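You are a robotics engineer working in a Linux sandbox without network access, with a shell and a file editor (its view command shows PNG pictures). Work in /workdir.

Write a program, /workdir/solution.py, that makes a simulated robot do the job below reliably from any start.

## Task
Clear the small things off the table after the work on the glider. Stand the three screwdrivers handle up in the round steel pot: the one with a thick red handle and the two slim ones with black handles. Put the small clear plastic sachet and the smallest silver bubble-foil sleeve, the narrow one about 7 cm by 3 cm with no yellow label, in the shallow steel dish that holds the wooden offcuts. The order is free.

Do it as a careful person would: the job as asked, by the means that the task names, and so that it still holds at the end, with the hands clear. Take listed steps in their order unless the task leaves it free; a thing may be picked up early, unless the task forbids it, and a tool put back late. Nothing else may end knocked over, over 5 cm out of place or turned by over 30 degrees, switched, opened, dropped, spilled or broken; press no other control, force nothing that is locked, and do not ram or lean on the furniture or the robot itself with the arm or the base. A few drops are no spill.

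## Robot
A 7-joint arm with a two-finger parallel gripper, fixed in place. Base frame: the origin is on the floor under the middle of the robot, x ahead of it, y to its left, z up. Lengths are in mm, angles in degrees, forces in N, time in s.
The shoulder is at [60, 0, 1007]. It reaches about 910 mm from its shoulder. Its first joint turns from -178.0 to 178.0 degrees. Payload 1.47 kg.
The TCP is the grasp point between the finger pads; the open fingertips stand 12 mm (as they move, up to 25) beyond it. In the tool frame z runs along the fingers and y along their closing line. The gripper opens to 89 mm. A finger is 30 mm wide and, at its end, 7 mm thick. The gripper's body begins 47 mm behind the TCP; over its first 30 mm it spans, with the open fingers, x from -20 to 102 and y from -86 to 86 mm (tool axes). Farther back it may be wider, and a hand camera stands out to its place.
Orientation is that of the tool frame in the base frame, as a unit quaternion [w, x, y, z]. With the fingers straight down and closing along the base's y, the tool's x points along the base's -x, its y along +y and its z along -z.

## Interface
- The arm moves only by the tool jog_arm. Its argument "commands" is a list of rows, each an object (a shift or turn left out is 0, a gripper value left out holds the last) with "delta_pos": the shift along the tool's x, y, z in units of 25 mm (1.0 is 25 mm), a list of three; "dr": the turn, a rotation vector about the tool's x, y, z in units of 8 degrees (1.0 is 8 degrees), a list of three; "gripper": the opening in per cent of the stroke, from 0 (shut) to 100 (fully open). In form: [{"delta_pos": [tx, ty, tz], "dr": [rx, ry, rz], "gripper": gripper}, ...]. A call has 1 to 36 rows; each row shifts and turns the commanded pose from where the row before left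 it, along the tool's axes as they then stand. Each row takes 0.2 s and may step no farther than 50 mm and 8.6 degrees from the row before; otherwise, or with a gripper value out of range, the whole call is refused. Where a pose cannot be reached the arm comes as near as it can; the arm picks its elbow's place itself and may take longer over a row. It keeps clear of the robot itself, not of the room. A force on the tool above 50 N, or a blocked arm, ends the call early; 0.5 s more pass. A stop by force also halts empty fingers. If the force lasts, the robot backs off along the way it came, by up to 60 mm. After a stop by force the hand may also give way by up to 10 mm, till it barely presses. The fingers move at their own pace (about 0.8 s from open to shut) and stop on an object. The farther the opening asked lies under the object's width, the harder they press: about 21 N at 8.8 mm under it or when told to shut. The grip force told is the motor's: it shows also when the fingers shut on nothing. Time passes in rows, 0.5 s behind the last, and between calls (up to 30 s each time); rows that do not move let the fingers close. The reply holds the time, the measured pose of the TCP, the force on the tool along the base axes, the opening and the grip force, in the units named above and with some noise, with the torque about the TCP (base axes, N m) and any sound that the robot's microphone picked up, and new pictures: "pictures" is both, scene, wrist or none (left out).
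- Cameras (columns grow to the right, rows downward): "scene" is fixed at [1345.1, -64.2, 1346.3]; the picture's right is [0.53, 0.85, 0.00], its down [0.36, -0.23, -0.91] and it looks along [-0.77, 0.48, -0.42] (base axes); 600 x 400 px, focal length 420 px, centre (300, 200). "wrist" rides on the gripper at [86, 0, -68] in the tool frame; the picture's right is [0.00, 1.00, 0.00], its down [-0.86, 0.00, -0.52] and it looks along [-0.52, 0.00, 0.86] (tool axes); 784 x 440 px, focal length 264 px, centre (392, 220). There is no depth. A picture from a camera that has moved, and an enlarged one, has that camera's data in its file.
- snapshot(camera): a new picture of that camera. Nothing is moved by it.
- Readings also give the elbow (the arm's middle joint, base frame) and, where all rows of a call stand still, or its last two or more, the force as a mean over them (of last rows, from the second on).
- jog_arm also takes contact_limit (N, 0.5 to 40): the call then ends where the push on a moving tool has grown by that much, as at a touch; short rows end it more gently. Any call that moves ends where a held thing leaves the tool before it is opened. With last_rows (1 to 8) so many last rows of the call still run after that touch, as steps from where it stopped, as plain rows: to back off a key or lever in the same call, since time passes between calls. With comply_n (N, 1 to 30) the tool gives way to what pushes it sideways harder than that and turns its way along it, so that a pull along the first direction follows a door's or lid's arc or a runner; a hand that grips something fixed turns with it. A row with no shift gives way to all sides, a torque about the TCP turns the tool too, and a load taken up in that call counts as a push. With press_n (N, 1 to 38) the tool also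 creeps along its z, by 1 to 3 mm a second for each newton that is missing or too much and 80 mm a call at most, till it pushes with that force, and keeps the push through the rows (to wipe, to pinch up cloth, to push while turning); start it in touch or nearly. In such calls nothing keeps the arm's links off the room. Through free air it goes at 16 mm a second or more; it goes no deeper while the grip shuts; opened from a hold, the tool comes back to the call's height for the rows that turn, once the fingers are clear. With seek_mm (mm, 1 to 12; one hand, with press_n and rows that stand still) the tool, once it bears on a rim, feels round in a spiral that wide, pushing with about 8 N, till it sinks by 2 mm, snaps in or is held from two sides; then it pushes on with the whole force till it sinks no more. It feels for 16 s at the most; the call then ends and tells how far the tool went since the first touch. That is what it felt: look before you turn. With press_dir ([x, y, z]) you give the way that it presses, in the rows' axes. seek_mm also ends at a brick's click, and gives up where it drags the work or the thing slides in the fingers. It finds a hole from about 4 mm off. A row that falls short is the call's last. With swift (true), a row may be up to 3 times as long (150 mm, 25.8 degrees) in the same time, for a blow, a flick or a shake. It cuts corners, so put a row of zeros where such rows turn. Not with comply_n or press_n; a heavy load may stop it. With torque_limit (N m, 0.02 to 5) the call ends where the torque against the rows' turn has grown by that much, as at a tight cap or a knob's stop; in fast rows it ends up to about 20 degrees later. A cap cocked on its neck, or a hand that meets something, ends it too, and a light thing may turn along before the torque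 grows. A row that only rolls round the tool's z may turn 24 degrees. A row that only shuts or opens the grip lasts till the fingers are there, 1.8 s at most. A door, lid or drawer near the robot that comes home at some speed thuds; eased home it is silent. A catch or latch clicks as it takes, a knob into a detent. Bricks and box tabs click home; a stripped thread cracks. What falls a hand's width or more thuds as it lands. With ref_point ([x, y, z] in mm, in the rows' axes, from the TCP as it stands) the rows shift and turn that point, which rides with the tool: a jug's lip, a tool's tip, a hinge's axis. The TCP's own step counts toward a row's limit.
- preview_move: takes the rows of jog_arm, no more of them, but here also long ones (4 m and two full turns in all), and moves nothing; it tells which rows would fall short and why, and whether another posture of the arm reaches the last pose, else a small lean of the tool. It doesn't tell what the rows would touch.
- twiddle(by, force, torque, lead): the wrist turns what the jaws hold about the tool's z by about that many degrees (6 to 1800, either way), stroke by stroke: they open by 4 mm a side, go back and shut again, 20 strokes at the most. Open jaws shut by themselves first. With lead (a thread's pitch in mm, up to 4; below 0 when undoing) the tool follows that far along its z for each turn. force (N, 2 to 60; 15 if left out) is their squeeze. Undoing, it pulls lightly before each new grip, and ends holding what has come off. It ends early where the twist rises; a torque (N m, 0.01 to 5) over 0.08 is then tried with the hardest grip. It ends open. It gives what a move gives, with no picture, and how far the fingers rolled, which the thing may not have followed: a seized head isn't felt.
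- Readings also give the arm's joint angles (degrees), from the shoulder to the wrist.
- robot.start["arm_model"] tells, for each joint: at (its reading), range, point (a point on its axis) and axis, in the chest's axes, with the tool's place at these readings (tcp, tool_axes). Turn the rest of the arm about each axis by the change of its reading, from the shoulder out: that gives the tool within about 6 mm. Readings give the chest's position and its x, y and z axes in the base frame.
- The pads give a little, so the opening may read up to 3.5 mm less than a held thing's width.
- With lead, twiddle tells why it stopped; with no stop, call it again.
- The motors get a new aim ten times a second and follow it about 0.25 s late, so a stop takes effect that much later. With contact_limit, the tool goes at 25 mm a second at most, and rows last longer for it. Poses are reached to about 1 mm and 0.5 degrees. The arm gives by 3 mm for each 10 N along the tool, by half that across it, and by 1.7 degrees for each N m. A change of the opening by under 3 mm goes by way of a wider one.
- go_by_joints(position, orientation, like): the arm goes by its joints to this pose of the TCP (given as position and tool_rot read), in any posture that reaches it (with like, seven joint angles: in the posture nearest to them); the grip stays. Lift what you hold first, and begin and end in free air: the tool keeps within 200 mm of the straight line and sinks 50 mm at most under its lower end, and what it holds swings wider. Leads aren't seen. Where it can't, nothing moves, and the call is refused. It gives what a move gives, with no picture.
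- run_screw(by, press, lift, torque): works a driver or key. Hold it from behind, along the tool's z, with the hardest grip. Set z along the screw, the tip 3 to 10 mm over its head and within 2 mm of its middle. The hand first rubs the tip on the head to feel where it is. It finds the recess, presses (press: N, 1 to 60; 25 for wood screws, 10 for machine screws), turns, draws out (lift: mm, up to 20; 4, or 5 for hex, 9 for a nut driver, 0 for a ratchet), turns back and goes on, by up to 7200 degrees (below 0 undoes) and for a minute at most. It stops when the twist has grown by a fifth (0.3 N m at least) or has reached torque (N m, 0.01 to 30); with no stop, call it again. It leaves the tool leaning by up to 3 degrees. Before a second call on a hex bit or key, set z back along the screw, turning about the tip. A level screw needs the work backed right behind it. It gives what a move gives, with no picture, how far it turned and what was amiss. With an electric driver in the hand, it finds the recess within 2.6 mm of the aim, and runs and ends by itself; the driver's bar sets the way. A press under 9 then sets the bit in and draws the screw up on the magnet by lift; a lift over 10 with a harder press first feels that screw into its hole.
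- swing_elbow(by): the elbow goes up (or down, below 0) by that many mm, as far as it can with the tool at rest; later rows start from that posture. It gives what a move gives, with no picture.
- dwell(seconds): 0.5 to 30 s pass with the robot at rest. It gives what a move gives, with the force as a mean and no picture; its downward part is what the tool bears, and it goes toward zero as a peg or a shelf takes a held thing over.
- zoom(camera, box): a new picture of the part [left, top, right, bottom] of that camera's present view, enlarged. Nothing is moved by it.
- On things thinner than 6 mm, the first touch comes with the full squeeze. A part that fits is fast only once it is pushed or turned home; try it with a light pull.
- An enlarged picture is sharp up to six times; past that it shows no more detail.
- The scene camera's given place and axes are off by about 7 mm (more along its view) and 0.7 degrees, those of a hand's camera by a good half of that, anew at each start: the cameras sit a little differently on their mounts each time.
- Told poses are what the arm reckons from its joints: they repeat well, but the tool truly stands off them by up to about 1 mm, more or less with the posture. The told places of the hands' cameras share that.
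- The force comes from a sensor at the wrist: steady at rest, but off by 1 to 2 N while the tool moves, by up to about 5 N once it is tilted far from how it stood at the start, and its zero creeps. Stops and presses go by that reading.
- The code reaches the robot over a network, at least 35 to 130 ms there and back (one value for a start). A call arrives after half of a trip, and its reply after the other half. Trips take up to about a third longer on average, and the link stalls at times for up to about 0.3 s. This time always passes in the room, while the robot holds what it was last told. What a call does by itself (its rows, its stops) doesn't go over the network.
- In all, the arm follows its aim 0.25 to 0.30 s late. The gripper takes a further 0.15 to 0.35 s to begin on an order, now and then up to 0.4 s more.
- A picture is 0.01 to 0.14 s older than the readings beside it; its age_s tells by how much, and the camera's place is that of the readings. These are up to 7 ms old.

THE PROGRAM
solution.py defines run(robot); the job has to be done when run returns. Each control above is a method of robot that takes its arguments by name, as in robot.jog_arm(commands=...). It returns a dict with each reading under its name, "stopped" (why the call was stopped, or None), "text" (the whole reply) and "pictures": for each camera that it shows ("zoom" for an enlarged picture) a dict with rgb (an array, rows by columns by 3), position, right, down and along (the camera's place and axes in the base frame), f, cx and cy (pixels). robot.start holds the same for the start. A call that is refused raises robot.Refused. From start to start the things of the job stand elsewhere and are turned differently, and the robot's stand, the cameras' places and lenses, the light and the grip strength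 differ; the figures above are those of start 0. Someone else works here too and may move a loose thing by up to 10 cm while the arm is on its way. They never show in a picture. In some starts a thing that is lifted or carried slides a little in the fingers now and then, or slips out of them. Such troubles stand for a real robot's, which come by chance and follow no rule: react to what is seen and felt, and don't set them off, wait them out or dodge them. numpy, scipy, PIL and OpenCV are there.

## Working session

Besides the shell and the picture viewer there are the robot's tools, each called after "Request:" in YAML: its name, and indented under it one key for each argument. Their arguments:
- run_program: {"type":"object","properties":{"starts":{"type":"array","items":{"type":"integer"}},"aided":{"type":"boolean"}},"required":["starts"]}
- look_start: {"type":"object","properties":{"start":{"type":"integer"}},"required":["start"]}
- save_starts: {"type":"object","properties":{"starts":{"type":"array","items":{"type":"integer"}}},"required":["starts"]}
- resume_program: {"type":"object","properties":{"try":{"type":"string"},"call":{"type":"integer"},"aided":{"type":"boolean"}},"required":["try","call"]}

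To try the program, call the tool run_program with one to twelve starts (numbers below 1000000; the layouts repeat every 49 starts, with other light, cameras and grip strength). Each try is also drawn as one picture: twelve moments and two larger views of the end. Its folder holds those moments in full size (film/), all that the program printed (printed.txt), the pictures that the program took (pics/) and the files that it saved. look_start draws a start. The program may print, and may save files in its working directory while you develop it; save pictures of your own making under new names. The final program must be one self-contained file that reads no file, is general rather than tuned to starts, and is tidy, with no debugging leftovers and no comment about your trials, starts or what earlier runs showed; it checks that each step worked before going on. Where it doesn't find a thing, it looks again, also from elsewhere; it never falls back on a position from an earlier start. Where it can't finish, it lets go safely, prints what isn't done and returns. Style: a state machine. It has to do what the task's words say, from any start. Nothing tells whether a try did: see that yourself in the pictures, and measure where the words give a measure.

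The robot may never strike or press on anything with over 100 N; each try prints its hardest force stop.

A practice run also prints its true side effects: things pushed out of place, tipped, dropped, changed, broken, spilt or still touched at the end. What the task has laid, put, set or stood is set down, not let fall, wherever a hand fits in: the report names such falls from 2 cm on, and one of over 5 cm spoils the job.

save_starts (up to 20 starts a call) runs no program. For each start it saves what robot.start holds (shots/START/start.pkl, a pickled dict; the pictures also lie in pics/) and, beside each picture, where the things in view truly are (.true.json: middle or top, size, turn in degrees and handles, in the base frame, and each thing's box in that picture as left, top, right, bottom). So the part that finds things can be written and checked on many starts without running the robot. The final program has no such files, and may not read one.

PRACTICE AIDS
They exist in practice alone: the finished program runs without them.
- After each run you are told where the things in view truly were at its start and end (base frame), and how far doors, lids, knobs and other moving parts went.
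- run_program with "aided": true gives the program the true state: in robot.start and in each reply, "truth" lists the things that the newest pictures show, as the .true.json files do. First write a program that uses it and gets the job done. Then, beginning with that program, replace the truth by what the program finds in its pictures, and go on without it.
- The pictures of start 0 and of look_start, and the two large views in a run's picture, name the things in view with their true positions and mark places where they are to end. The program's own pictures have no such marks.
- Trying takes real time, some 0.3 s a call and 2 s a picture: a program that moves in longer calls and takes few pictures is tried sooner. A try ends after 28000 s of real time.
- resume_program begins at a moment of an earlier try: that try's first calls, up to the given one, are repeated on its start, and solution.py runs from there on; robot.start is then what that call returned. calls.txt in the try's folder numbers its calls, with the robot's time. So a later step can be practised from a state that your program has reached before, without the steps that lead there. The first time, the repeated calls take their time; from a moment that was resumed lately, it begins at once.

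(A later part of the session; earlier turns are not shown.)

```bash
cd /workdir; ls; cat build.sh; wc -l src/*; cat src/1_head.py src/2_*.py
```

```text
__pycache__
build.sh
dev
pics
runs
shots
solution.py
src
src_v1
src_v2
src_v3
start0
#!/bin/bash
# ./build.sh [dev]  : concatenates src/ into solution.py; "dev" appends the logging spy
cd /workdir; cat src/[0-9]_*.py > solution.py
[ "$1" = dev ] && cat dev/spy.py >> solution.py
python3 -m py_compile solution.py
  160 src/1_head.py
  483 src/2_vision.py
   36 src/3_hold.py
  112 src/4_space.py
  125 src/5_arm.py
  179 src/6_plans.py
  407 src/7_job.py
 1502 total
"""Clears the glider table: three screwdrivers into the pot, sachet and sleeve into the dish.

Lengths are in mm and angles in degrees, in the robot's base frame unless stated.
A pose is (x, y, z, yaw, tilt): at tilt 0 the fingers point down and the hand camera
lies towards yaw; a positive tilt swings the fingertips towards yaw.
"""
import itertools
from collections import Counter
from dataclasses import dataclass
from enum import Enum, auto

import cv2
import numpy as np
from scipy import ndimage
from scipy.optimize import least_squares
from scipy.spatial import cKDTree
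from scipy.spatial.transform import Rotation


# ---------------------------------------------------------------- the things

@dataclass(frozen=True)
class Vessel:
    name: str
    length: float
    width: float
    height: float
    floor: float


@dataclass(frozen=True)
class Driver:
    """A screwdriver. Places along it are measured from the butt of the handle."""
    name: str
    colour: str
    length: float
    width: float
    body_from: float
    shaft_from: float
    grip_at: float
    balance_at: float

    @property
    def height(self):
        return self.width

    def width_at(self, along):
        return np.where(along < self.shaft_from, self.width, 3.0)


@dataclass(frozen=True)
class Packet:
    name: str
    length: float
    width: float
    height: float
    glitters: bool


POT = Vessel("steel pot", 60, 60, 80, 4)
DISH = Vessel("steel dish", 128, 88, 18, 4)
HEX_DRIVER = Driver("all-black screwdriver", "black", 115, 8.4, 0, 100, 11, 48)
FINE_DRIVER = Driver("steel-capped black screwdriver", "black", 125, 8, 12, 79, 19, 48)
RED_DRIVER = Driver("red screwdriver", "red", 155, 18, 3, 88, 18, 50)
SLEEVE = Packet("foil sleeve", 73, 25, 9, True)
SACHET = Packet("clear sachet", 32, 26, 4, False)

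# Short screwdrivers go first, so that the fingers stay above those already standing.
ORDER = (HEX_DRIVER, FINE_DRIVER, RED_DRIVER, SLEEVE, SACHET)


def vessel_for(thing):
    return POT if isinstance(thing, Driver) else DISH


@dataclass
class Sighting:
    """Where a thing lies: xy is its middle, or a screwdriver's butt; yaw points to its tip."""
    xy: np.ndarray
    yaw: float
    score: float
    outline: np.ndarray = None
    sure: bool = True
    overturned: bool = False

    def along(self, distance):
        return self.xy + heading(self.yaw) * distance


# ------------------------------------------------------------------ geometry

UP = np.array([0.0, 0.0, 1.0])
SHOULDER = np.array([60.0, 0.0, 1007.0])
STROKE = 89.0
PAD_HALF_WIDTH = 15.0


def wrap(angle):
    return (angle + 180.0) % 360.0 - 180.0


def heading(yaw):
    angle = np.radians(yaw)
    return np.stack([np.cos(angle), np.sin(angle)], axis=-1)


def bearing(vector):
    return np.degrees(np.arctan2(vector[1], vector[0]))


def turned(points, yaw):
    return np.asarray(points) @ np.array([heading(yaw), heading(yaw + 90.0)])


def polar(place):
    """Distance and bearing of a place from the arm's first axis."""
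    offset = place[:2] - SHOULDER[:2]
    return np.linalg.norm(offset), bearing(offset)


def polar_pose(radius, azimuth, z, twist, tilt):
    return np.r_[SHOULDER[:2] + radius * heading(azimuth), z, azimuth + twist, tilt]


def axes_of(poses):
    """Tool axes, as matrix columns, of one pose or of an array of poses."""
    angles = np.asarray(poses)[..., 3:5] * [1.0, -1.0]
    return Rotation.from_euler("ZY", angles, degrees=True).as_matrix() * [1.0, -1.0, -1.0]


def pose_with(tool_point, place, yaw, tilt):
    """The pose that brings a point of the tool frame to a place."""
    pose = np.r_[place, yaw, tilt]
    pose[:3] -= axes_of(pose) @ tool_point
    return pose


def shifted(pose, offset):
    return pose + np.r_[offset, 0.0, 0.0]


def subdivide(route, step, turn):
    """Poses along a route, its first left out, at most step and turn apart."""
    poses = []
    for start, end in zip(route, route[1:]):
        change = end - start
        parts = max(np.linalg.norm(change[:3]) / step, np.linalg.norm(change[3:]) / turn, 1.0)
        poses.extend(np.linspace(start, end, int(np.ceil(parts)) + 1)[1:])
    return np.array(poses)


def fingertip_z(opening):
    """How far the fingertips stand beyond the TCP."""
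    return np.interp(opening, [27, 36, 45, 53, 71, 89], [25.5, 25.0, 24.0, 22.9, 18.6, 12.4])


def lattice(*ranges):
    return np.stack(np.meshgrid(*ranges, indexing="ij"), axis=-1).reshape(-1, len(ranges))


# ------------------------------------------------------------------ pictures

WORK_MIDDLE = np.array([450.0, 0.0])
WORK_HALF_SIZE = np.array([520.0, 820.0])
WORK_RADIUS = 880.0


class View:
    """A picture from the hand camera, with the camera's corrected place."""

    def __init__(self, picture, arm, mount, border=2.0):
        self.rgb = picture["rgb"]
        self.lens = np.array([[picture["f"], 0.0, picture["cx"] - 0.5],
                              [0.0, picture["f"], picture["cy"] - 0.5],
                              [0.0, 0.0, 1.0]])
        self.told_origin = np.array(picture["position"], float)
        self.told_axes = np.column_stack([picture["right"], picture["down"], picture["along"]])
        self.tcp, self.tool_axes, self.opening = arm.position, arm.axes, arm.opening
        self.settle(mount, border)

    def frame(self, mount):
        """Origin and axes for a mount error: shift and rotation vector in camera axes."""
        turn = Rotation.from_rotvec(mount[3:6], degrees=True).as_matrix()
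        return self.told_origin + self.told_axes @ mount[:3], self.told_axes @ turn

    def settle(self, mount, border=2.0):
        """Applies the mount error and masks the pixels that the hand covers."""
        self.origin, self.axes = self.frame(mount)
        self.open_pixels = np.full(self.rgb.shape[:2], 255, np.uint8)
        inner, tip = self.opening / 2 - border / 2, fingertip_z(self.opening) + border
        outer = self.opening / 2 + border
        sections = [[(inner, tip), (outer + 13, tip), (outer + 14, tip - 45), (inner, tip - 45)],
                    [(inner, tip - 38), (outer + 22, tip - 38), (outer + 56, tip - 58),
                     (outer + 56, -50), (0, -50), (inner - 8, tip - 48)]]
        parts = [[(x, side * y, z) for y, z in section for x in (-15 - border, 15 + border)]
                 for section in sections for side in (-1, 1)]
        parts.append(lattice([-30 - border, 20], [-70, 70], [-50, -42 + border]))
        for part in parts:
            pixels = self.project(self.tcp + np.array(part) @ self.tool_axes.T)
            cv2.fillConvexPoly(self.open_pixels, cv2.convexHull(pixels.astype(np.int32)), 0)

    def project(self, points):
        rays = (points - self.origin) @ self.axes @ self.lens.T
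        return rays[..., :2] / np.maximum(rays[..., 2:], 1e-3)

    def relevel(self, xy, from_z, to_z):
        """Follows lines of sight from one level plane to another."""
        share = (self.origin[2] - to_z) / (self.origin[2] - from_z)
        return self.origin[:2] + (xy - self.origin[:2]) * share

    def on_plane(self, image, corner, z, size, mm):
        """An image in this view's pixels, redrawn on a level plane; nought where out of view."""
        plane = np.column_stack([[mm, 0, 0], [0, mm, 0], np.r_[corner, z] - self.origin])
        warp = self.lens @ self.axes.T @ plane
        result = cv2.warpPerspective(image, warp, size,
                                     flags=cv2.INTER_LINEAR | cv2.WARP_INVERSE_MAP)
        depth = warp[2, 0] * np.arange(size[0]) + warp[2, 1] * np.arange(size[1])[:, None]
        result[depth + warp[2, 2] <= 0] = 0
        return result


class Patch:
    """A view redrawn from straight above, with columns along x and rows along y."""

    def __init__(self, view, z, middle, half_size, mm):
        self.view, self.z, self.mm = view, z, mm
        self.corner = middle - half_size
        size = tuple(int(n) for n in np.ones(2) * 2 * half_size / mm)
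        self.rgb = view.on_plane(view.rgb, self.corner, z, size, mm).astype(np.float32)
        self.seen = view.on_plane(view.open_pixels, self.corner, z, size, mm) == 255

    def to_base(self, pixels):
        return self.corner + np.asarray(pixels) * self.mm

    def sample(self, image, places):
        pixels = (places - self.corner) / self.mm
        return ndimage.map_coordinates(np.asarray(image, np.float32),
                                       [pixels[..., 1], pixels[..., 0]], order=1)

    def morph(self, mask, operation, diameter):
        return morph(mask, operation, diameter / self.mm)


def morph(mask, operation, pixels):
    disc = cv2.getStructuringElement(cv2.MORPH_ELLIPSE, (int(pixels) | 1,) * 2)
    return cv2.morphologyEx(mask.astype(np.uint8), operation, disc) > 0


def filled(mask, largest):
    """The mask with its holes of up to the given number of pixels filled."""
    _, labels, stats, _ = cv2.connectedComponentsWithStats((~mask).astype(np.uint8), connectivity=4)
    return mask | (stats[:, cv2.CC_STAT_AREA] <= largest)[labels]


def tones(rgb):
    """Greyness (blue over red), redness (red over green) and lightness, as logarithms."""
    red, green, blue = cv2.split(np.log(rgb.astype(np.float32) + 8.0))
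    return cv2.merge([blue - red, red - green, red])


@dataclass
class Table:
    z: float
    tone: np.ndarray

    def shows_in(self, tone):
        """Which pixels have the colour of the table's covering, lit or shaded."""
        grey, red, light = cv2.split(tone - self.tone)
        return (np.abs(grey + 0.04) < 0.26) & (np.abs(red) < 0.25) & (light > -1.1)


class TonePatch(Patch):
    """A patch whose tones are measured against the bare table nearby."""

    def __init__(self, view, table, height, middle, half_size, mm):
        super().__init__(view, table.z + height, middle, half_size, mm)
        self.table = table
        tone = tones(cv2.GaussianBlur(self.rgb, (0, 0), 0.7))
        bare = (table.shows_in(tone) & self.seen).astype(np.float32)
        weighted = np.dstack([(tone - table.tone) * bare[..., None], bare])
        small = cv2.resize(weighted, None, fx=mm / 5, fy=mm / 5, interpolation=cv2.INTER_AREA)
        small = cv2.GaussianBlur(small, (0, 0), 4)
        ground = cv2.resize(small[..., :3] / (small[..., 3:] + 0.002), bare.shape[::-1])
        self.tone = (tone - table.tone - ground) * self.seen[..., None]
        self.grey, self.red, self.light = cv2.split(self.tone)

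    def blobs(self, mask, least, most):
        """Outlines of the wholly visible regions of a mask with an area in the given range."""
        contours, nesting = cv2.findContours(mask.astype(np.uint8), cv2.RETR_CCOMP,
                                             cv2.CHAIN_APPROX_NONE)
        inner = self.morph(self.seen, cv2.MORPH_ERODE, 3)
        inner[[0, -1], :] = inner[:, [0, -1]] = False
        for index, contour in enumerate(contours):
            columns, rows = contour[:, 0].T
            if (nesting[0, index, 3] < 0 and inner[rows, columns].all()
                    and least < cv2.contourArea(contour) * self.mm ** 2 < most):
                yield self.to_base(contour[:, 0])


# --------------------------------------------------------------- calibration

def fine_detail(view, z, mm):
    patch = Patch(view, z, WORK_MIDDLE, WORK_HALF_SIZE, mm)
    light = np.log(patch.rgb.mean(axis=2) + 10.0)
    detail = cv2.GaussianBlur(light, (0, 0), 1) - cv2.GaussianBlur(light, (0, 0), 5)
    return detail, cv2.erode(patch.seen.astype(np.uint8), np.ones((15, 15)))


def agreement(views, z):
    """How well the views coincide on a level plane."""
    layers = [np.clip(detail, -0.2, 0.2) * seen
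              for detail, seen in (fine_detail(view, z, 5.0) for view in views)]
    return (sum(layers) ** 2).sum() / (sum((layer ** 2).sum() for layer in layers) + 1e-6)


def sharp_peak(scores):
    """The subpixel place of a clear maximum of a correlation, or None."""
    row, column = np.unravel_index(scores.argmax(), scores.shape)
    near = scores[row - 1:row + 2, column - 1:column + 2].astype(float)
    if scores.max() < 0.75 or near.shape != (3, 3):
        return None
    slope = np.array([near[1, 2] - near[1, 0], near[2, 1] - near[0, 1]]) / 2
    mixed = (near[2, 2] + near[0, 0] - near[0, 2] - near[2, 0]) / 4
    curve = np.array([[near[1, 2] + near[1, 0] - 2 * near[1, 1], mixed],
                      [mixed, near[2, 1] + near[0, 1] - 2 * near[1, 1]]])
    if np.linalg.eigvalsh(curve)[1] > -0.02:
        return None
    return np.array([column, row]) - np.linalg.solve(curve, slope)


def shared_marks(views, z, reach, mm=1.5, half=12):
    """Yields marks seen in two views: the views' numbers and the mark's place in each."""
    details = [fine_detail(view, z, mm) for view in views]
    wide = half + reach
    for pair in itertools.combinations(range(len(views)), 2):
        (first, first_seen), (second, second_seen) = (details[index] for index in pair)
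        both = cv2.erode(first_seen & second_seen, np.ones((2 * half + 1,) * 2))
        both = np.pad(both[wide:-wide, wide:-wide], wide)
        corners = cv2.goodFeaturesToTrack(np.clip(first, -0.06, 0.06), 120, 0.01, 14,
                                          mask=both, blockSize=9)
        for x, y in [] if corners is None else corners[:, 0].astype(int):
            peak = sharp_peak(cv2.matchTemplate(
                second[y - wide:y + wide + 1, x - wide:x + wide + 1],
                first[y - half:y + half + 1, x - half:x + half + 1], cv2.TM_CCOEFF_NORMED))
            if peak is not None:
                pixels = np.array([[x, y], peak + [x - reach, y - reach]])
                yield pair, np.c_[WORK_MIDDLE - WORK_HALF_SIZE + pixels * mm, [z, z]]


def calibrate(views):
    """The camera's mount error and the table, from marks that several views share, or None."""
    levels = SHOULDER[2] + np.arange(-400.0, -40.0, 10.0)
    guess = np.r_[np.zeros(6), max(levels, key=lambda z: agreement(views, z))]

    def gaps(values, numbers, rays):
        origins, axes = (np.array(part)[numbers] for part in zip(*(v.frame(values) for v in views)))
        lines = np.einsum("npij,npj->npi", axes, rays)
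        hits = origins + lines * (values[6] - origins[..., 2:]) / lines[..., 2:]
        return hits[:, 0, :2] - hits[:, 1, :2]

    def residuals(values, numbers, rays, weights):
        return np.r_[(gaps(values, numbers, rays) * weights).ravel(), values[:3] / 8, values[3:6]]

    for reach in (14, 4):
        marks = list(shared_marks(views, guess[6], reach))
        if len(marks) < 40:
            return None
        numbers, places = (np.array(part) for part in zip(*marks))
        rays = np.array([[(place - views[n].origin) @ views[n].axes for n, place in zip(*mark)]
                         for mark in marks])
        for scale in (8, 4, 2, 1, 0.5, 0.5, 0.5):
            weights = 1 / (1 + (gaps(guess, numbers, rays) ** 2).sum(1, keepdims=True) / scale ** 2)
            guess = least_squares(residuals, guess, args=(numbers, rays, weights)).x
        for view in views:
            view.settle(guess)
    smooth = [tones(cv2.medianBlur(view.rgb, 21)) for view in views]
    flat = weights[:, 0] > 0.3
    samples = [smooth[n][tuple(views[n].project(place).astype(int)[::-1])]
               for n, place in zip(numbers[flat, 0], places[flat, 0])]
    if len(samples) < 25:
        return None
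    return guess[:6], Table(guess[6], np.median(samples, axis=0))


# ------------------------------------------------------------------- finders

def narrowest_box(outline):
    """Middle, yaw of the long side, length and width of the narrowest box round an outline."""
    yaws = np.arange(0.0, 180.0, 0.5)
    yaw = yaws[np.ptp(outline @ heading(yaws + 90.0).T, axis=0).argmin()]
    local = turned(outline, -yaw)
    return (turned((local.min(0) + local.max(0)) / 2, yaw), yaw, *np.ptp(local, axis=0))


def long_axis(outline):
    """Centroid and yaw of the long axis of the area inside an outline."""
    moments = cv2.moments(outline.astype(np.float32))
    yaw = bearing([moments["mu20"] - moments["mu02"], 2 * moments["mu11"]]) / 2
    return np.array([moments["m10"], moments["m01"]]) / moments["m00"], yaw


def likeness(*errors):
    """One for no error, falling off as errors pass one tolerance each."""
    return float(np.exp(-0.5 * np.sum(np.square(errors))))


def shaft_evidence(patch, driver, end, yaw):
    """How clearly a thin line runs on from one end of a handle."""
    shaft = driver.length - driver.shaft_from
    local = lattice(np.arange(driver.body_from + 2.0, shaft - 2.0), np.arange(-6.0, 6.1, 0.5))
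    places = (end + turned(local, yaw)).reshape(-1, 25, 2)
    grey, light = patch.sample(patch.grey, places), patch.sample(patch.light, places)
    greyer = grey[:, 7:-7] - np.maximum(grey[:, :-14], grey[:, 14:])
    darker = np.minimum(light[:, :-14], light[:, 14:]) - light[:, 7:-7]
    return np.median(greyer + np.clip(darker, 0.0, 0.15) / 2, axis=0).max()


def find_drivers(patch, driver):
    if driver.colour == "red":
        masks = [patch.morph(patch.red > 0.45, cv2.MORPH_CLOSE, 3)]
    else:
        masks = [(patch.light < level) & (patch.red < 0.2) for level in (-0.6, -0.85)]
        masks = [patch.morph(mask, cv2.MORPH_CLOSE, 2) for mask in masks]
        masks = [mask & ~patch.morph(mask, cv2.MORPH_OPEN, 16) for mask in masks]
    handle = driver.shaft_from - driver.body_from
    area = handle * driver.width
    for mask in masks:
        for outline in patch.blobs(patch.morph(mask, cv2.MORPH_OPEN, 3.6), area / 3, area * 2):
            outline = patch.view.relevel(outline, patch.z, patch.table.z + driver.width / 2)
            centroid, yaw = long_axis(outline)
            local = turned(outline - centroid, -yaw)
            length, width = np.ptp(local[:, 0]), 2 * np.median(np.abs(local[:, 1])) + patch.mm
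            middle = centroid + heading(yaw) * (local[:, 0].min() + length / 2)
            ahead, behind = (shaft_evidence(patch, driver, middle + heading(a) * length / 2, a)
                             for a in (yaw, yaw + 180.0))
            yaw = yaw if ahead > behind else wrap(yaw + 180.0)
            score = likeness((length - handle) / 8, (width - driver.width) / 2.5)
            yield Sighting(middle - heading(yaw) * (driver.body_from + handle / 2), yaw, score,
                           sure=abs(ahead - behind) > 0.06)


def find_packets(patch, packet):
    area = packet.length * packet.width
    if packet.glitters:
        masks = [patch.grey > 0.27, (patch.grey > 0.35) & (patch.light > -0.7)]
    else:
        masks = [(patch.grey > level) & (patch.light > -0.3) for level in (0.14, 0.2)]
    for mask in masks:
        mask = patch.morph(patch.morph(mask, cv2.MORPH_CLOSE, 2), cv2.MORPH_OPEN, 5)
        for outline in patch.blobs(mask, 0.4 * area, 1.3 * area):
            middle, yaw, length, width = narrowest_box(outline)
            core = middle + turned(lattice(np.arange(-8.0, 9.0), np.arange(-6.0, 7.0)), yaw)
            light, grey = patch.sample(patch.light, core), patch.sample(patch.grey, core)
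            score = likeness((length - packet.length) / 6, (width - packet.width) / 4)
            if (light.std() > 0.1) != packet.glitters:
                score *= 0.6
            if grey.mean() < 0.3 or light.mean() < -0.7:
                continue
            outline = patch.view.relevel(outline, patch.z, patch.table.z + packet.height / 2)
            centroid, axis_yaw = long_axis(outline)
            yaw = axis_yaw if length > 2 * width else yaw
            local = turned(outline - centroid, -yaw)
            if local[:, 0].max() < -local[:, 0].min():
                yaw, local = wrap(yaw + 180.0), -local
            smooth = np.abs(np.diff(light.reshape(17, 13), axis=0)).mean() < 0.04
            yield Sighting(centroid, yaw, score, local, overturned=packet.glitters and smooth)


def find_dishes(patch, dish):
    area = dish.length * dish.width
    for neck in (2, 30):
        steel = patch.morph(patch.grey > 0.35, cv2.MORPH_OPEN, 2)
        steel = patch.morph(filled(steel, area / 3 / patch.mm ** 2), cv2.MORPH_OPEN, neck)
        for outline in patch.blobs(steel, 0.75 * area, 1.3 * area):
            middle, yaw, length, width = narrowest_box(outline)
            floor = middle + turned(lattice(np.arange(-50, 51, 5), np.arange(-30, 31, 5)), yaw)
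            if np.median(patch.sample(patch.light, floor)) > -0.8:
                yield Sighting(middle, yaw,
                               likeness((length - dish.length) / 6, (width - dish.width) / 6))


def find_pots(patch, pot):
    radius = pot.width / 2
    span = np.arange(-int(38 / patch.mm), int(38 / patch.mm) + 1) * patch.mm
    distance = np.hypot(span, span[:, None])
    steel, seen = (patch.grey > 0.4).astype(np.float32), patch.seen.astype(np.float32)
    shares = []
    for ring in (np.abs(distance - radius + 4) < 2.5, np.abs(distance - radius - 4.5) < 2.5):
        ring = (ring / ring.sum()).astype(np.float32)
        shares.append(cv2.filter2D(steel, -1, ring) / np.maximum(cv2.filter2D(seen, -1, ring), 0.4))
    response = shares[0] - shares[1]
    peaks = (response > 0.4) & (response == ndimage.maximum_filter(response, len(span)))
    spokes, radii = heading(np.arange(0.0, 360.0, 5.0)), np.arange(radius - 7, radius + 7, 0.25)
    for middle in patch.to_base(np.argwhere(peaks)[:, ::-1]):
        places = middle + spokes[:, None] * radii[:, None]
        fall = -ndimage.gaussian_filter1d(patch.sample(patch.grey, places), 3, axis=1, order=1)
        visible = patch.sample(patch.seen, places).min(axis=1) > 0.99
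        usable = visible & (fall.max(axis=1) > 0.012)
        edge = places[np.arange(len(spokes)), fall.argmax(axis=1)][usable]
        if len(edge) < 20:
            continue
        fit = least_squares(lambda c, e=edge: np.linalg.norm(e - c, axis=1) - radius + 0.3,
                            middle, loss="cauchy", f_scale=0.7)
        on_circle = np.count_nonzero(np.abs(fit.fun) < 1.3)
        yield Sighting(fit.x, 0.0, (on_circle / max(visible.sum(), 30)) ** 2)


def find(view, table, things, middle=WORK_MIDDLE, half_size=WORK_HALF_SIZE, mm=1.0):
    """For each thing, its sightings within reach in one view, the best first."""
    patches, found = {}, {}
    for thing in things:
        height = thing.height if isinstance(thing, Vessel) else 4.0
        if height not in patches:
            patches[height] = TonePatch(view, table, height, middle, half_size, mm)
        finder = (find_drivers if isinstance(thing, Driver) else
                  find_packets if isinstance(thing, Packet) else
                  find_pots if thing is POT else find_dishes)
        sightings = [sighting for sighting in finder(patches[height], thing)
                     if sighting.score > 0.25 and polar(sighting.xy)[0] < WORK_RADIUS]
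        found[thing] = []
        for sighting in sorted(sightings, key=lambda s: -s.score):
            if all(apart(thing, sighting, other) > 20 for other in found[thing]):
                found[thing].append(sighting)
    return found


def middle_of(thing, sighting):
    """The middle of a thing; for a screwdriver, that of its coloured handle."""
    if isinstance(thing, Driver):
        return sighting.along((thing.body_from + thing.shaft_from) / 2)
    return sighting.xy


def apart(thing, first, second):
    return np.linalg.norm(middle_of(thing, first) - middle_of(thing, second))


def vote(thing, sightings):
    """One sighting for each place where views saw the thing, the best supported first."""
    groups = []
    for sighting in sorted(sightings, key=lambda s: -s.score - s.sure):
        group = next((g for g in groups if apart(thing, g[0], sighting) < 12), None)
        if group is None:
            groups.append([sighting])
        else:
            group.append(sighting)
    return [group[0] for group in sorted(groups, key=lambda g: -sum(s.score for s in g))]


# -------------------------------------------------------------------- checks

def still_there(view, table, thing, sighting):
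    """Whether what the hand leaves in view of a thing's place shows the thing."""
    height = thing.height if isinstance(thing, Vessel) else thing.height / 2
    patch = TonePatch(view, table, height, middle_of(thing, sighting), 100.0,
                      0.7 if thing is POT else 0.5)
    if thing is POT:
        return any(apart(POT, seen, sighting) < 10.0 and seen.score > 0.15
                   for seen in find_pots(patch, POT))
    if thing is DISH:
        square = lattice(*[np.linspace(-0.5, 0.5, 21)] * 2)
        local = square[np.abs(square).max(axis=1) == 0.5] * [DISH.length - 12, DISH.width - 12]
    elif isinstance(thing, Packet):
        local = 0.7 * sighting.outline
    else:
        local = lattice(np.arange(thing.body_from + 3.0, thing.shaft_from - 3.0), [0.0])
    places = sighting.xy + turned(local, sighting.yaw)
    places = places[patch.sample(patch.seen, places) > 0.99]
    covered = patch.morph((patch.grey > 0.14) | (patch.red > 0.4), cv2.MORPH_DILATE, 4)
    return patch.sample(covered, places).sum() >= 0.8 * len(places)


def passes_rim(view, table, driver, pot_xy, yaw):
    """Whether a held screwdriver hides the pot's far rim but not its near wall."""

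    def sample(image, along, asides, heights):
        local = lattice([along], asides, table.z + POT.height + heights)
        pixels = view.project(np.c_[pot_xy + turned(local[:, :2], yaw), local[:, 2]])
        return ndimage.map_coordinates(image, pixels.T[::-1], order=0).reshape(len(asides), -1)

    rim, wall = np.arange(-3.0, 4.0, 0.25), np.arange(-6.0, -1.0, 0.25)
    _, red, light = (tone - np.median(sample(tone, POT.width / 2, np.arange(-20.0, 21.0), wall))
                     for tone in cv2.split(tones(view.rgb)))
    handle = morph(red > 0.4 if driver.colour == "red" else light < -0.55, cv2.MORPH_OPEN, 5)
    middle = (view.tcp[:2] - pot_xy) @ heading(yaw + 90.0) + np.arange(-3.0, 4.0)
    return (sample(handle, -POT.width / 2, middle, rim).all(axis=1).any()
            and not sample(handle, POT.width / 2, middle, wall).all(axis=1).any())


class Contents:
    """What a close view shows in a vessel, on a grid in the vessel's own frame."""

    MM = 0.5

    def __init__(self, view, table, vessel, sighting):
        self.vessel, self.sighting = vessel, sighting
        half_size = np.array([vessel.length, vessel.width]) / 2
        self.corner = -half_size - (30.0 if vessel is POT else 10.0)
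        local = np.dstack(np.meshgrid(*(np.arange(low, -low, self.MM) for low in self.corner)))
        patch = TonePatch(view, table, vessel.height - 3, sighting.xy, 100.0, self.MM)
        places = sighting.xy + turned(local, sighting.yaw)
        self.grey, self.red, self.light = (patch.sample(tone, places)
                                           for tone in (patch.grey, patch.red, patch.light))
        _, green, blue = cv2.split(np.log(cv2.GaussianBlur(patch.rgb, (0, 0), 0.7) + 8.0))
        self.yellow = patch.sample(green - blue, places)
        self.to_wall = (half_size - 6 - np.abs(local)).min(axis=2)

    def distance_to(self, masks):
        """Distance to the area that any of the masks covers, below nought inside it."""
        area = np.any(masks, axis=0).astype(np.uint8)
        outside, inside = (cv2.distanceTransform(part, cv2.DIST_L2, cv2.DIST_MASK_PRECISE)
                           for part in (1 - area, area))
        return np.minimum((outside - inside) * self.MM, 100.0)

    def room(self, distances, shape, places):
        """For each place, the least of the distances under a shape that is put there."""
        cells = (places[:, None] + shape - self.corner) / self.MM
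        return ndimage.map_coordinates(distances, cells.T[::-1], order=1, mode="nearest").min(0)

    def wood(self):
        """Where the dish's floor shows something yellower than its steel."""
        floor = self.to_wall > 0
        wooden = floor & (self.yellow > np.median(self.yellow[floor]) + 0.08)
        return morph(wooden, cv2.MORPH_OPEN, 5 / self.MM)

    def gain(self, before, taken):
        """The area that a new thing covers since an earlier look, or None."""
        if self.vessel is POT:
            new = (np.abs(self.light - before.light) > 0.3) | (self.red - before.red > 0.35)
            width, area = 3.0, 40.0
        else:
            change = self.light + self.grey - before.light - before.grey
            floor = self.distance_to([self.wood(), before.wood(), *taken]) > 2.0
            floor &= self.to_wall > 0
            new = floor & (np.abs(change - np.median(change[floor])) > 0.04)
            new = filled(morph(new, cv2.MORPH_CLOSE, 2 / self.MM), 250 / self.MM ** 2)
            width, area = 15.0, 450.0
        _, labels, stats, _ = cv2.connectedComponentsWithStats(
            morph(new, cv2.MORPH_OPEN, width / self.MM).astype(np.uint8))
        sizes = stats[1:, cv2.CC_STAT_AREA] * self.MM ** 2
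        return labels == sizes.argmax() + 1 if sizes.max(initial=0.0) > area else None
```

```bash
cd /workdir; cat src/3_*.py src/4_*.py src/5_*.py
```

```text
# -------------------------------------------------------- things in the hand

class Hold:
    """A thing between the fingers, in the tool frame, as it lies once they have centred it."""

    def __init__(self, thing, sighting, table, arm):
        self.thing, self.opening, self.taken_at = thing, thing.width, arm.pose
        z = table.z + thing.height / 2
        self.origin = (np.r_[sighting.xy, z] - arm.position) @ arm.axes
        self.axis = np.r_[heading(sighting.yaw), 0.0] @ arm.axes
        if isinstance(thing, Driver):
            self.origin[1] = self.axis[1] = 0.0
            self.axis /= np.linalg.norm(self.axis)
            self.tip = self.origin + self.axis * thing.length
            along = np.linspace(0.0, thing.length, 12)
            self.balls = np.c_[self.origin + np.outer(along, self.axis), thing.width_at(along) / 2]
            gripped_at = ([0.0, 0.0, fingertip_z(0.0)] - self.origin) @ self.axis
            self.thinnest = thing.width_at(gripped_at + PAD_HALF_WIDTH)
        else:
            edge = self.origin + turned(sighting.outline, sighting.yaw) @ arm.axes[:2]
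            between = edge[np.abs(edge[:, 0]) < PAD_HALF_WIDTH, 1]
            edge[:, 1] -= (between.min() + between.max()) / 2
            self.opening = self.thinnest = np.ptp(between)
            self.tip = edge[sighting.outline[:, 0].argmax()]
            self.balls = np.insert(edge[::max(1, len(edge) // 40)], 3, thing.height / 2, axis=1)

    def fits(self, opening):
        """Whether fingers that stopped at this opening can have the thing between them."""
        return 0.55 * self.thinnest < opening < 1.45 * self.opening

    def sighting(self, pose):
        """Where the thing would lie if let go at a pose."""
        axes = axes_of(pose)
        return Sighting(pose[:2] + (axes @ self.origin)[:2], bearing(axes @ self.axis), 0.0)


# ---------------------------------------------------------------- free space

def hand_balls(opening):
    """Balls (x, y, z, radius) in the tool frame that cover fingers, body, camera and wrist."""
    half, tip = opening / 2, fingertip_z(opening)
    side = [(x, half + 3.5, tip - 4, 4) for x in (-11, 0, 11)]
    side += [(x, half + 6, tip - back, 7) for x in (-8, 8) for back in (14, 28)]
    side += [(0, half + 12, tip - 45, 14), (0, half + 28, tip - 57, 13),
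             (0, half + 42, tip - 67, 14), (90, 20, -78, 22)]
    side += [(0, 25, z, 32) for z in (-72, -100, -130)]
    middle = [(-42, 0, -96, 26), (55, 0, -103, 15)] + [(0, 0, z, 48) for z in (-165, -205, -245)]
    return np.vstack([side, np.array(side) * [1, -1, 1, 1], middle])


def wrist_of(poses):
    """Where the arm's last joint and the end of its forearm lie, roughly, at one or more poses."""
    along = axes_of(poses)[..., 2]
    joint = np.asarray(poses)[..., :3] - 247.0 * along
    inward = (SHOULDER - joint) * [1.0, 1.0, 0.0]
    inward -= along * (inward * along).sum(axis=-1, keepdims=True)
    return joint, joint + 76.0 * inward / (np.linalg.norm(inward, axis=-1, keepdims=True) + 1e-6)


def body_points(thing, sighting):
    """Points on a thing that lies or stands on the table, with z from the table."""
    if isinstance(thing, Driver):
        local = lattice(np.arange(0.0, thing.length + 1, 5), [-0.4, 0.4], [0.8])
        local[:, 1] *= thing.width_at(local[:, 0])
        local[:, 2] *= thing.width
    elif thing is POT:
        angles, levels = lattice(np.arange(0, 360, 12), np.arange(8, thing.height + 1, 8)).T
        local = np.c_[heading(angles) * thing.width / 2, levels]
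    else:
        local = lattice(np.linspace(-0.5, 0.5, 21) * thing.length,
                        np.linspace(-0.5, 0.5, 15) * thing.width, [thing.height])
    return np.c_[sighting.xy + turned(local[:, :2], sighting.yaw), local[:, 2]]


class Space:
    """The table's extent and what stands on it, from where views show no bare table."""

    CELL = 8.0
    CORNER = WORK_MIDDLE - WORK_HALF_SIZE
    SIZE = tuple((2 * WORK_HALF_SIZE / CELL).astype(int).tolist())
    LEVELS = np.arange(4.0, 330.0, CELL)

    def __init__(self, views, table):
        self.table = table
        bare = sum(self.shown(view, self.bare_pixels(view), 0.0) for view in views)
        seen = sum(self.shown(view, view.open_pixels, 0.0) for view in views)
        ground = ndimage.binary_opening(bare > 0.6 * seen, iterations=5).astype(np.uint8)
        regions, _ = cv2.findContours(ground, cv2.RETR_EXTERNAL, cv2.CHAIN_APPROX_SIMPLE)
        hull = cv2.convexHull(max(regions, key=cv2.contourArea))
        self.edge = (self.CORNER + hull[:, 0] * self.CELL).astype(np.float32)
        inside = ndimage.binary_erosion(cv2.fillConvexPoly(ground * 0, hull, 1), iterations=4)
        self.cells = self.CORNER + np.dstack(np.indices(inside.shape)[::-1]) * self.CELL
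        self.heights = inside * self.LEVELS[-1]
        self.obstacles = None
        for view in views:
            self.carve(view)

    def bare_pixels(self, view):
        bare = self.table.shows_in(tones(cv2.medianBlur(view.rgb, 3))).astype(np.uint8)
        return cv2.morphologyEx(bare, cv2.MORPH_CLOSE, np.ones((4, 4))) * view.open_pixels

    def shown(self, view, pixels, height):
        return view.on_plane(pixels, self.CORNER, self.table.z + height, self.SIZE, self.CELL) > 200

    def carve(self, view):
        """Cuts the clutter down to below every line of sight that ends on bare table."""
        bare = self.bare_pixels(view)
        for level in self.LEVELS:
            seen_through = self.shown(view, bare, level)
            self.heights[seen_through & (self.heights >= level)] = level - self.CELL

    def arrange(self, places, without, tallest):
        """Sets the obstacles: clutter, known things not left out, and handles over the pot."""
        points = []
        for thing, sighting in places.items():
            body = body_points(thing, sighting)
            distance, _ = cKDTree(body[:, :2]).query(self.cells, distance_upper_bound=40.0)
            self.heights[distance < (31.0 if thing is POT else 10.0)] = 0.0
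            if thing not in without:
                points.append(body)
        if POT in places and POT not in without:
            angles, levels = lattice(np.arange(0, 360, 15),
                                     np.arange(POT.floor + tallest, POT.height, -10)).T
            points.append(np.c_[places[POT].xy + heading(angles) * levels[:, None] / 3, levels])
        points += [np.insert(self.cells[self.heights >= level], 2, level, axis=1)
                   for level in self.LEVELS]
        self.obstacles = cKDTree(np.vstack(points) + UP * self.table.z)

    def inside(self, xy):
        """How far a place lies inside the table's edge."""
        return cv2.pointPolygonTest(self.edge, (float(xy[0]), float(xy[1])), True)

    def room_for(self, thing, sighting):
        """The least gap between obstacles and a thing that lies on the table."""
        return self.obstacles.query(body_points(thing, sighting) + UP * self.table.z)[0].min()

    def clearance(self, poses, opening, hold=None, with_table=False):
        """For each pose, the least gap between obstacles and the hand with what it holds."""
        poses = np.array(poses)
        balls = np.vstack([hand_balls(opening)] + ([hold.balls] if hold else []))
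        centres = poses[:, None, :3] + np.einsum("nij,bj->nbi", axes_of(poses), balls[:, :3])
        centres = np.concatenate([centres, wrist_of(poses)[1][:, None]], axis=1)
        distance, _ = self.obstacles.query(centres, distance_upper_bound=110.0)
        if with_table:
            distance = np.minimum(distance, centres[..., 2] - self.table.z)
        return np.minimum(distance - np.r_[balls[:, 3], 55.0], 50.0).min(axis=1)


# ------------------------------------------------------------------- the arm

class Setback(Exception):
    """A step did not work out."""


class Arm:
    """The robot's controls in terms of poses, with its latest readings."""

    def __init__(self, robot):
        self.robot = robot
        self.reading = robot.start

    @property
    def position(self):
        return np.array(self.reading["position"], float)

    @property
    def axes(self):
        return Rotation.from_quat(np.roll(self.reading["tool_rot"], -1)).as_matrix()

    @property
    def opening(self):
        return self.reading["opening"]

    @property
    def grip_force(self):
        return self.reading["grip_force"]

    @property
    def joints(self):
        return np.array(self.reading["joint angles"], float)

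    @property
    def pose(self):
        axes = self.axes
        return np.r_[self.position, bearing(axes[:, 1]) + 90.0, bearing([-axes[2, 2], axes[2, 0]])]

    def rows(self, route, step, turn):
        """Rows along a route from the present pose; its yaws run on from the present yaw."""
        position, axes, rows = self.position, self.axes, []
        for pose in subdivide([self.pose, *route], step, turn):
            target = axes_of(pose)
            spin = Rotation.from_matrix(axes.T @ target).as_rotvec(degrees=True)
            rows.append({"delta_pos": (axes.T @ (pose[:3] - position) / 25.0).tolist(),
                         "dr": (spin / 8.0).tolist()})
            position, axes = pose[:3], target
        return rows

    def windings(self, goal):
        """The goal with its yaw reached either way round, the kinder way for the wrist first."""
        here, joints = self.pose, self.joints
        roll = joints[6] + joints[4] * np.cos(np.radians(joints[5]))
        swing = polar(wrist_of(goal)[0])[1] - polar(wrist_of(here)[0])[1]
        turns = wrap(goal[3] - here[3]) + np.array([-360.0, 0.0, 360.0])
        rolls = np.abs(roll + swing - turns)
        return [np.r_[goal[:3], here[3] + turns[index], goal[4]]
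                for index in np.argsort(rolls) if rolls[index] <= max(215.0, rolls.min())]

    def spin_to(self, goal):
        return abs(self.windings(goal)[0][3] - self.pose[3])

    def reaches(self, route):
        rows = self.rows(route, 120.0, 20.0)
        try:
            return "fall short" not in self.robot.preview_move(commands=rows)["text"]
        except self.robot.Refused:
            return False

    def jog(self, rows, **options):
        """Runs rows; returns why they were stopped, or None."""
        for first in range(0, len(rows), 36):
            self.reading = self.robot.jog_arm(commands=rows[first:first + 36], **options)
            if self.reading["stopped"]:
                break
        return self.reading["stopped"]

    def follow(self, route, step=30.0, opening=None):
        rows = self.rows(route, step, 7.0) + [{}, {}]
        if opening is not None:
            rows[0]["gripper"] = 100.0 * opening / STROKE
        stopped = self.jog(rows)
        if stopped or np.linalg.norm(self.position - route[-1][:3]) > 8.0:
            raise Setback(stopped or "the arm fell short")

    def nearby(self, pose):
        """The pose with its yaw reached the short way round."""
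        yaw = self.pose[3]
        return np.r_[pose[:3], yaw + wrap(pose[3] - yaw), pose[4]]

    def move(self, pose, step=20.0, opening=None):
        self.follow([self.nearby(pose)], step, opening)

    def shift(self, offset, step=12.0):
        self.move(shifted(self.pose, offset), step)

    def feel(self, pose, step):
        """Moves towards a pose until something is touched; returns whether it was."""
        return bool(self.jog(self.rows([self.nearby(pose)], step, 2.0), contact_limit=3.0))

    def touch_down(self, pose, above, below):
        """Sinks to just above a pose, then slowly to just below it; returns whether it touched."""
        return (self.feel(shifted(pose, UP * above), 4.0)
                or self.feel(shifted(pose, UP * -below), 0.8))

    def grip(self, opening):
        self.jog([{"gripper": float(np.clip(100.0 * opening / STROKE, 0.0, 100.0))}, {}, {}])

    def is_twisted(self):
        return abs(self.joints[2]) > 40.0 or abs(self.joints[4]) > 80.0

    def untwist(self, pose):
        """Goes by the joints to a pose in free air, with the elbow up and the wrist plain."""
        azimuth = polar(pose)[1]
        self.reading = self.robot.go_by_joints(
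            position=pose[:3].tolist(),
            orientation=np.roll(Rotation.from_matrix(axes_of(pose)).as_quat(), 1).tolist(),
            like=[azimuth, -15.0, 0.0, 110.0, 0.0, 80.0, wrap(azimuth - pose[3])])

    def picture(self, box=None):
        if box is None:
            return self.robot.snapshot(camera="wrist")["pictures"]["wrist"]
        return self.robot.zoom(camera="wrist", box=box)["pictures"]["zoom"]
```

```bash
cd /workdir; cat src/6_*.py
```

```text
# --------------------------------------------------------------------- plans
# A choice is a list of poses: one to travel to, then those that must be reachable from it.

TRAVEL_OPENING = 60.0
WRIST_RADIUS = 570.0
FOREARM_REACH = 642.0
FLIP_GRASP_TILT = 55.0
FLIP_RELEASE_TILT = -49.0


def cheapest_first(ranked):
    return [item for _, item in sorted(ranked, key=lambda pair: pair[0])]


def approach_opening(thing):
    return thing.width + (20.0 if isinstance(thing, Driver) else 16.0)


def routes(here, goal, upright):
    """Ever higher routes to a goal that keep away from the arm's foot."""
    for rise in (None, 0.0, 35.0, 70.0, 110.0, 160.0, 220.0):
        start, end = here.copy(), goal.copy()
        for pose in (start, end) if rise is not None else ():
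            climb = max(here[2], goal[2]) + rise - pose[2]
            radius, azimuth = polar(pose)
            inward = np.clip(radius - WRIST_RADIUS, 0.0, climb / 2)
            pose[:3] += np.r_[-inward * heading(azimuth), climb]
        halfway = (start + end) / 2
        radius, azimuth = polar(halfway)
        if upright:
            place = polar_pose(420.0, azimuth, halfway[2], 0.0, 0.0)[:3]
            yield [start, np.r_[place, start[3], 0.0], np.r_[place, end[3], 0.0], end, goal]
        else:
            least = min(320.0, (polar(start)[0] + polar(end)[0]) / 2)
            halfway[:2] += heading(azimuth) * max(least - radius, 0.0)
            yield [start, halfway, end, goal]


def on_table(table, xy, yaw, tilt):
    """The pose in which the nearly shut fingertips rest on the table at a place."""
    corner = [-PAD_HALF_WIDTH * np.sign(tilt), 0.0, fingertip_z(0.0)]
    return pose_with(corner, np.r_[xy, table.z], yaw, tilt)


def end_grasps(space, thing, sighting):
    """Slanted grasps (cost, pose) near the blunt end, with which a thing can be upended."""
    if isinstance(thing, Packet):
        xy = sighting.along(-0.22 * thing.length)
        return [(0.0, on_table(space.table, xy, sighting.yaw, FLIP_GRASP_TILT))]
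    xy = sighting.along(thing.grip_at)
    return [(abs(tilt - 39.0) / 3, on_table(space.table, xy, sighting.yaw, tilt))
            for tilt in (40.0, 35.0, 46.0, 30.0)]


def shifting_grasps(space, driver, sighting):
    """Grasps (cost, pose) that serve to lay a screwdriver elsewhere; best where it balances."""
    spots = [driver.balance_at, *np.linspace(5.0, driver.length - 7.0, 8)]
    for along, skew in lattice(spots, [0, -20, 20]):
        xy, yaw = sighting.along(along), sighting.yaw + skew
        if skew == 0 or space.room_for(driver, Sighting(xy - heading(yaw) * along, yaw, 0.0)) > 5.0:
            cost = abs(along - driver.balance_at) / 5 + abs(skew) / 2
            cost += 20.0 * (along > driver.shaft_from)
            for way, tilt in lattice([0, 180], [0, 12, 24, 35, 45, 55, -15, -30]):
                yield cost + abs(tilt) / 4 + way / 90, on_table(space.table, xy, yaw + way, tilt)


def upright_grasps(space, packet, sighting):
    """Grasps (cost, pose) from straight above, across a packet's widest part."""
    ways, xy = (0.0, 180.0, 90.0, 270.0), sighting.xy
    if packet.length > 2 * packet.width:
        along, across = sighting.outline.T
        widest = (along[across.argmin()] + along[across.argmax()]) / 2
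        ways, xy = ways[:2], sighting.along(0.7 * widest)
    for way, slide in lattice(ways, packet.length * np.array([0, -0.1, 0.1, -0.25, 0.25])):
        yaw, cost = sighting.yaw + way, abs(slide) + 12.0 * (way % 180.0 > 0)
        yield cost, on_table(space.table, xy + heading(yaw) * slide, yaw, 0.0)


def grasp_choices(space, thing, grasps):
    """Hover and grasp poses for those grasps that have room."""
    ranked = []
    for cost, pose in grasps:
        hover = shifted(pose, np.r_[-20.0 * np.sign(pose[4]) * heading(pose[3]), 55.0])
        radius, azimuth = polar(pose)
        joint, forearm = wrist_of(pose)
        if (polar(joint)[0] > max(WRIST_RADIUS, radius + 1.0)
                or np.linalg.norm(forearm - SHOULDER) > FOREARM_REACH):
            continue
        gap = min(*space.clearance(np.linspace(hover, pose, 5), approach_opening(thing)),
                  *space.clearance([hover], TRAVEL_OPENING))
        if gap > 2.0:
            cost += max(15.0 - gap, 0.0) + max(abs(wrap(pose[3] - azimuth)) - 100.0, 0.0) / 10
            ranked.append((cost, [hover, pose]))
    return cheapest_first(ranked)


def table_choices(space, arm, hold):
    """Poses above and on bare table where the held thing would lie handily.

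    A packet held by its end is stood on its tip, leaning over, so that it lies down turned over.
    """
    here, table, thing = arm.pose, space.table, hold.thing
    z, tilt = hold.taken_at[[2, 4]]
    turn = wrap(hold.sighting(hold.taken_at).yaw - hold.taken_at[3])
    ranked = []
    for radius, swing, twist in lattice([400, 450, 500, 550], np.arange(-36, 37, 6),
                                        [-100, -75, -50, -20, 20, 50, 75, 100]):
        pose = polar_pose(radius, polar(here)[1] + swing, z, twist - turn, tilt)
        lying = hold.sighting(pose)
        if isinstance(thing, Packet) and tilt > FLIP_GRASP_TILT / 2:
            pose = pose_with(hold.tip, np.r_[pose[:2], table.z], pose[3], FLIP_RELEASE_TILT)
        poses = [pose, cheapest_first(end_grasps(space, thing, lying))[0]]
        room = min(space.room_for(thing, lying) - 15.0, *space.clearance(poses, TRAVEL_OPENING),
                   *(space.inside(end) - 30.0 for end in body_points(thing, lying)[[0, -1]]))
        if room > 10.0 and max(polar(joint)[0] for joint in wrist_of(poses)[0]) < WRIST_RADIUS:
            cost = (np.linalg.norm(pose[:2] - here[:2]) + arm.spin_to(pose)
                    + abs(abs(twist) - 75.0) + 4 * max(40.0 - room, 0.0))
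            ranked.append((cost, [shifted(pose, UP * 25.0), pose]))
    return cheapest_first(ranked)


def retreat_choices(space, here, hold):
    """Poses a short way to the side that leave a tight spot, the roomiest first."""
    ends = [shifted(here, np.r_[60.0 * heading(yaw), 0.0]) for yaw in range(0, 360, 20)]
    return cheapest_first([(-space.clearance(np.linspace(here, end, 7), hold.opening, hold).sum(),
                            [end]) for end in ends])


def upright_pose(hold, tip, yaw, lean=0.0):
    """The pose that stands a held screwdriver with its tip at a place."""
    return pose_with(hold.tip, tip, yaw, bearing(hold.axis[[0, 2]]) - 90.0 + lean)


def pot_choices(arm, hold, floor, height, former_yaw):
    """Poses with the screwdriver upright: beside the pot, over it and on its floor."""
    ranked = []
    for twist in (-140, -125, -110, -95, -80, 80, 95, 110, 125, 140):
        yaw = polar(floor)[1] + twist
        poses = [upright_pose(hold, floor + np.r_[aside * heading(yaw), rise], yaw)
                 for aside, rise in ((60.0, height), (5.0, height), (5.0, 0.0))]
        cost = abs(abs(twist) - 105) + arm.spin_to(poses[0]) / 8
        if former_yaw is not None:
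            cost += abs(wrap(yaw - former_yaw)) / 2
        ranked.append((cost, poses))
    return cheapest_first(ranked)


def dish_choices(arm, hold, contents, taken):
    """Poses above and on the dish's floor for a held packet.

    Free floor round the packet counts most, then room for the fingers, then slack for
    a packet that has slid along the pads and for the fingers' spread as they let go.
    """
    dish, to_wall = contents.sighting, contents.to_wall
    to_things = contents.distance_to([contents.wood(), *taken])
    edge = hold.balls[:, :2] * [1, -1]
    packet = np.vstack([edge, (edge + edge.mean(axis=0)) / 2])
    slid = np.vstack([edge + [6.0, 0.0], edge - [6.0, 0.0]])
    fingers, spread = (lattice(np.linspace(-1, 1, 7) * PAD_HALF_WIDTH, np.r_[sides, -sides])
                       for sides in hold.opening / 2 + np.array([[0, 5, 9], [9, 12, 15]]))
    wishes = ((3.0, packet, np.minimum(to_things, to_wall + 1), (-50.0, 2.5)),
              (1.0, fingers, to_things, (-4.0, 2.0)),
              (0.9, fingers, to_wall, (-12.0, 1.0)),
              (0.5, slid, to_wall, (-50.0, 1.0)),
              (0.7, spread, to_things, (-6.0, 1.0)),
              (0.1, spread, to_wall, (-7.0, 0.0)))
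    places = lattice(np.arange(-45, 46, 1.5), np.arange(-27, 28, 1.5))
    ranked = []
    for yaw in np.arange(0.0, 360.0, 7.5):
        merits = sum(weight * contents.room(gaps, turned(shape, yaw), places).clip(*limits)
                     for weight, shape, gaps, limits in wishes)
        xy = dish.xy + turned(places[merits.argmax()], dish.yaw)
        pose = np.r_[xy, hold.taken_at[2] + DISH.floor, dish.yaw + yaw, 0.0]
        twist = abs(wrap(pose[3] - polar(pose)[1]))
        cost = arm.spin_to(pose) / 200 + max(twist - 150.0, 0.0) / 10 - merits.max()
        ranked.append((cost, [shifted(pose, UP * 30.0), pose]))
    return cheapest_first(ranked)
```

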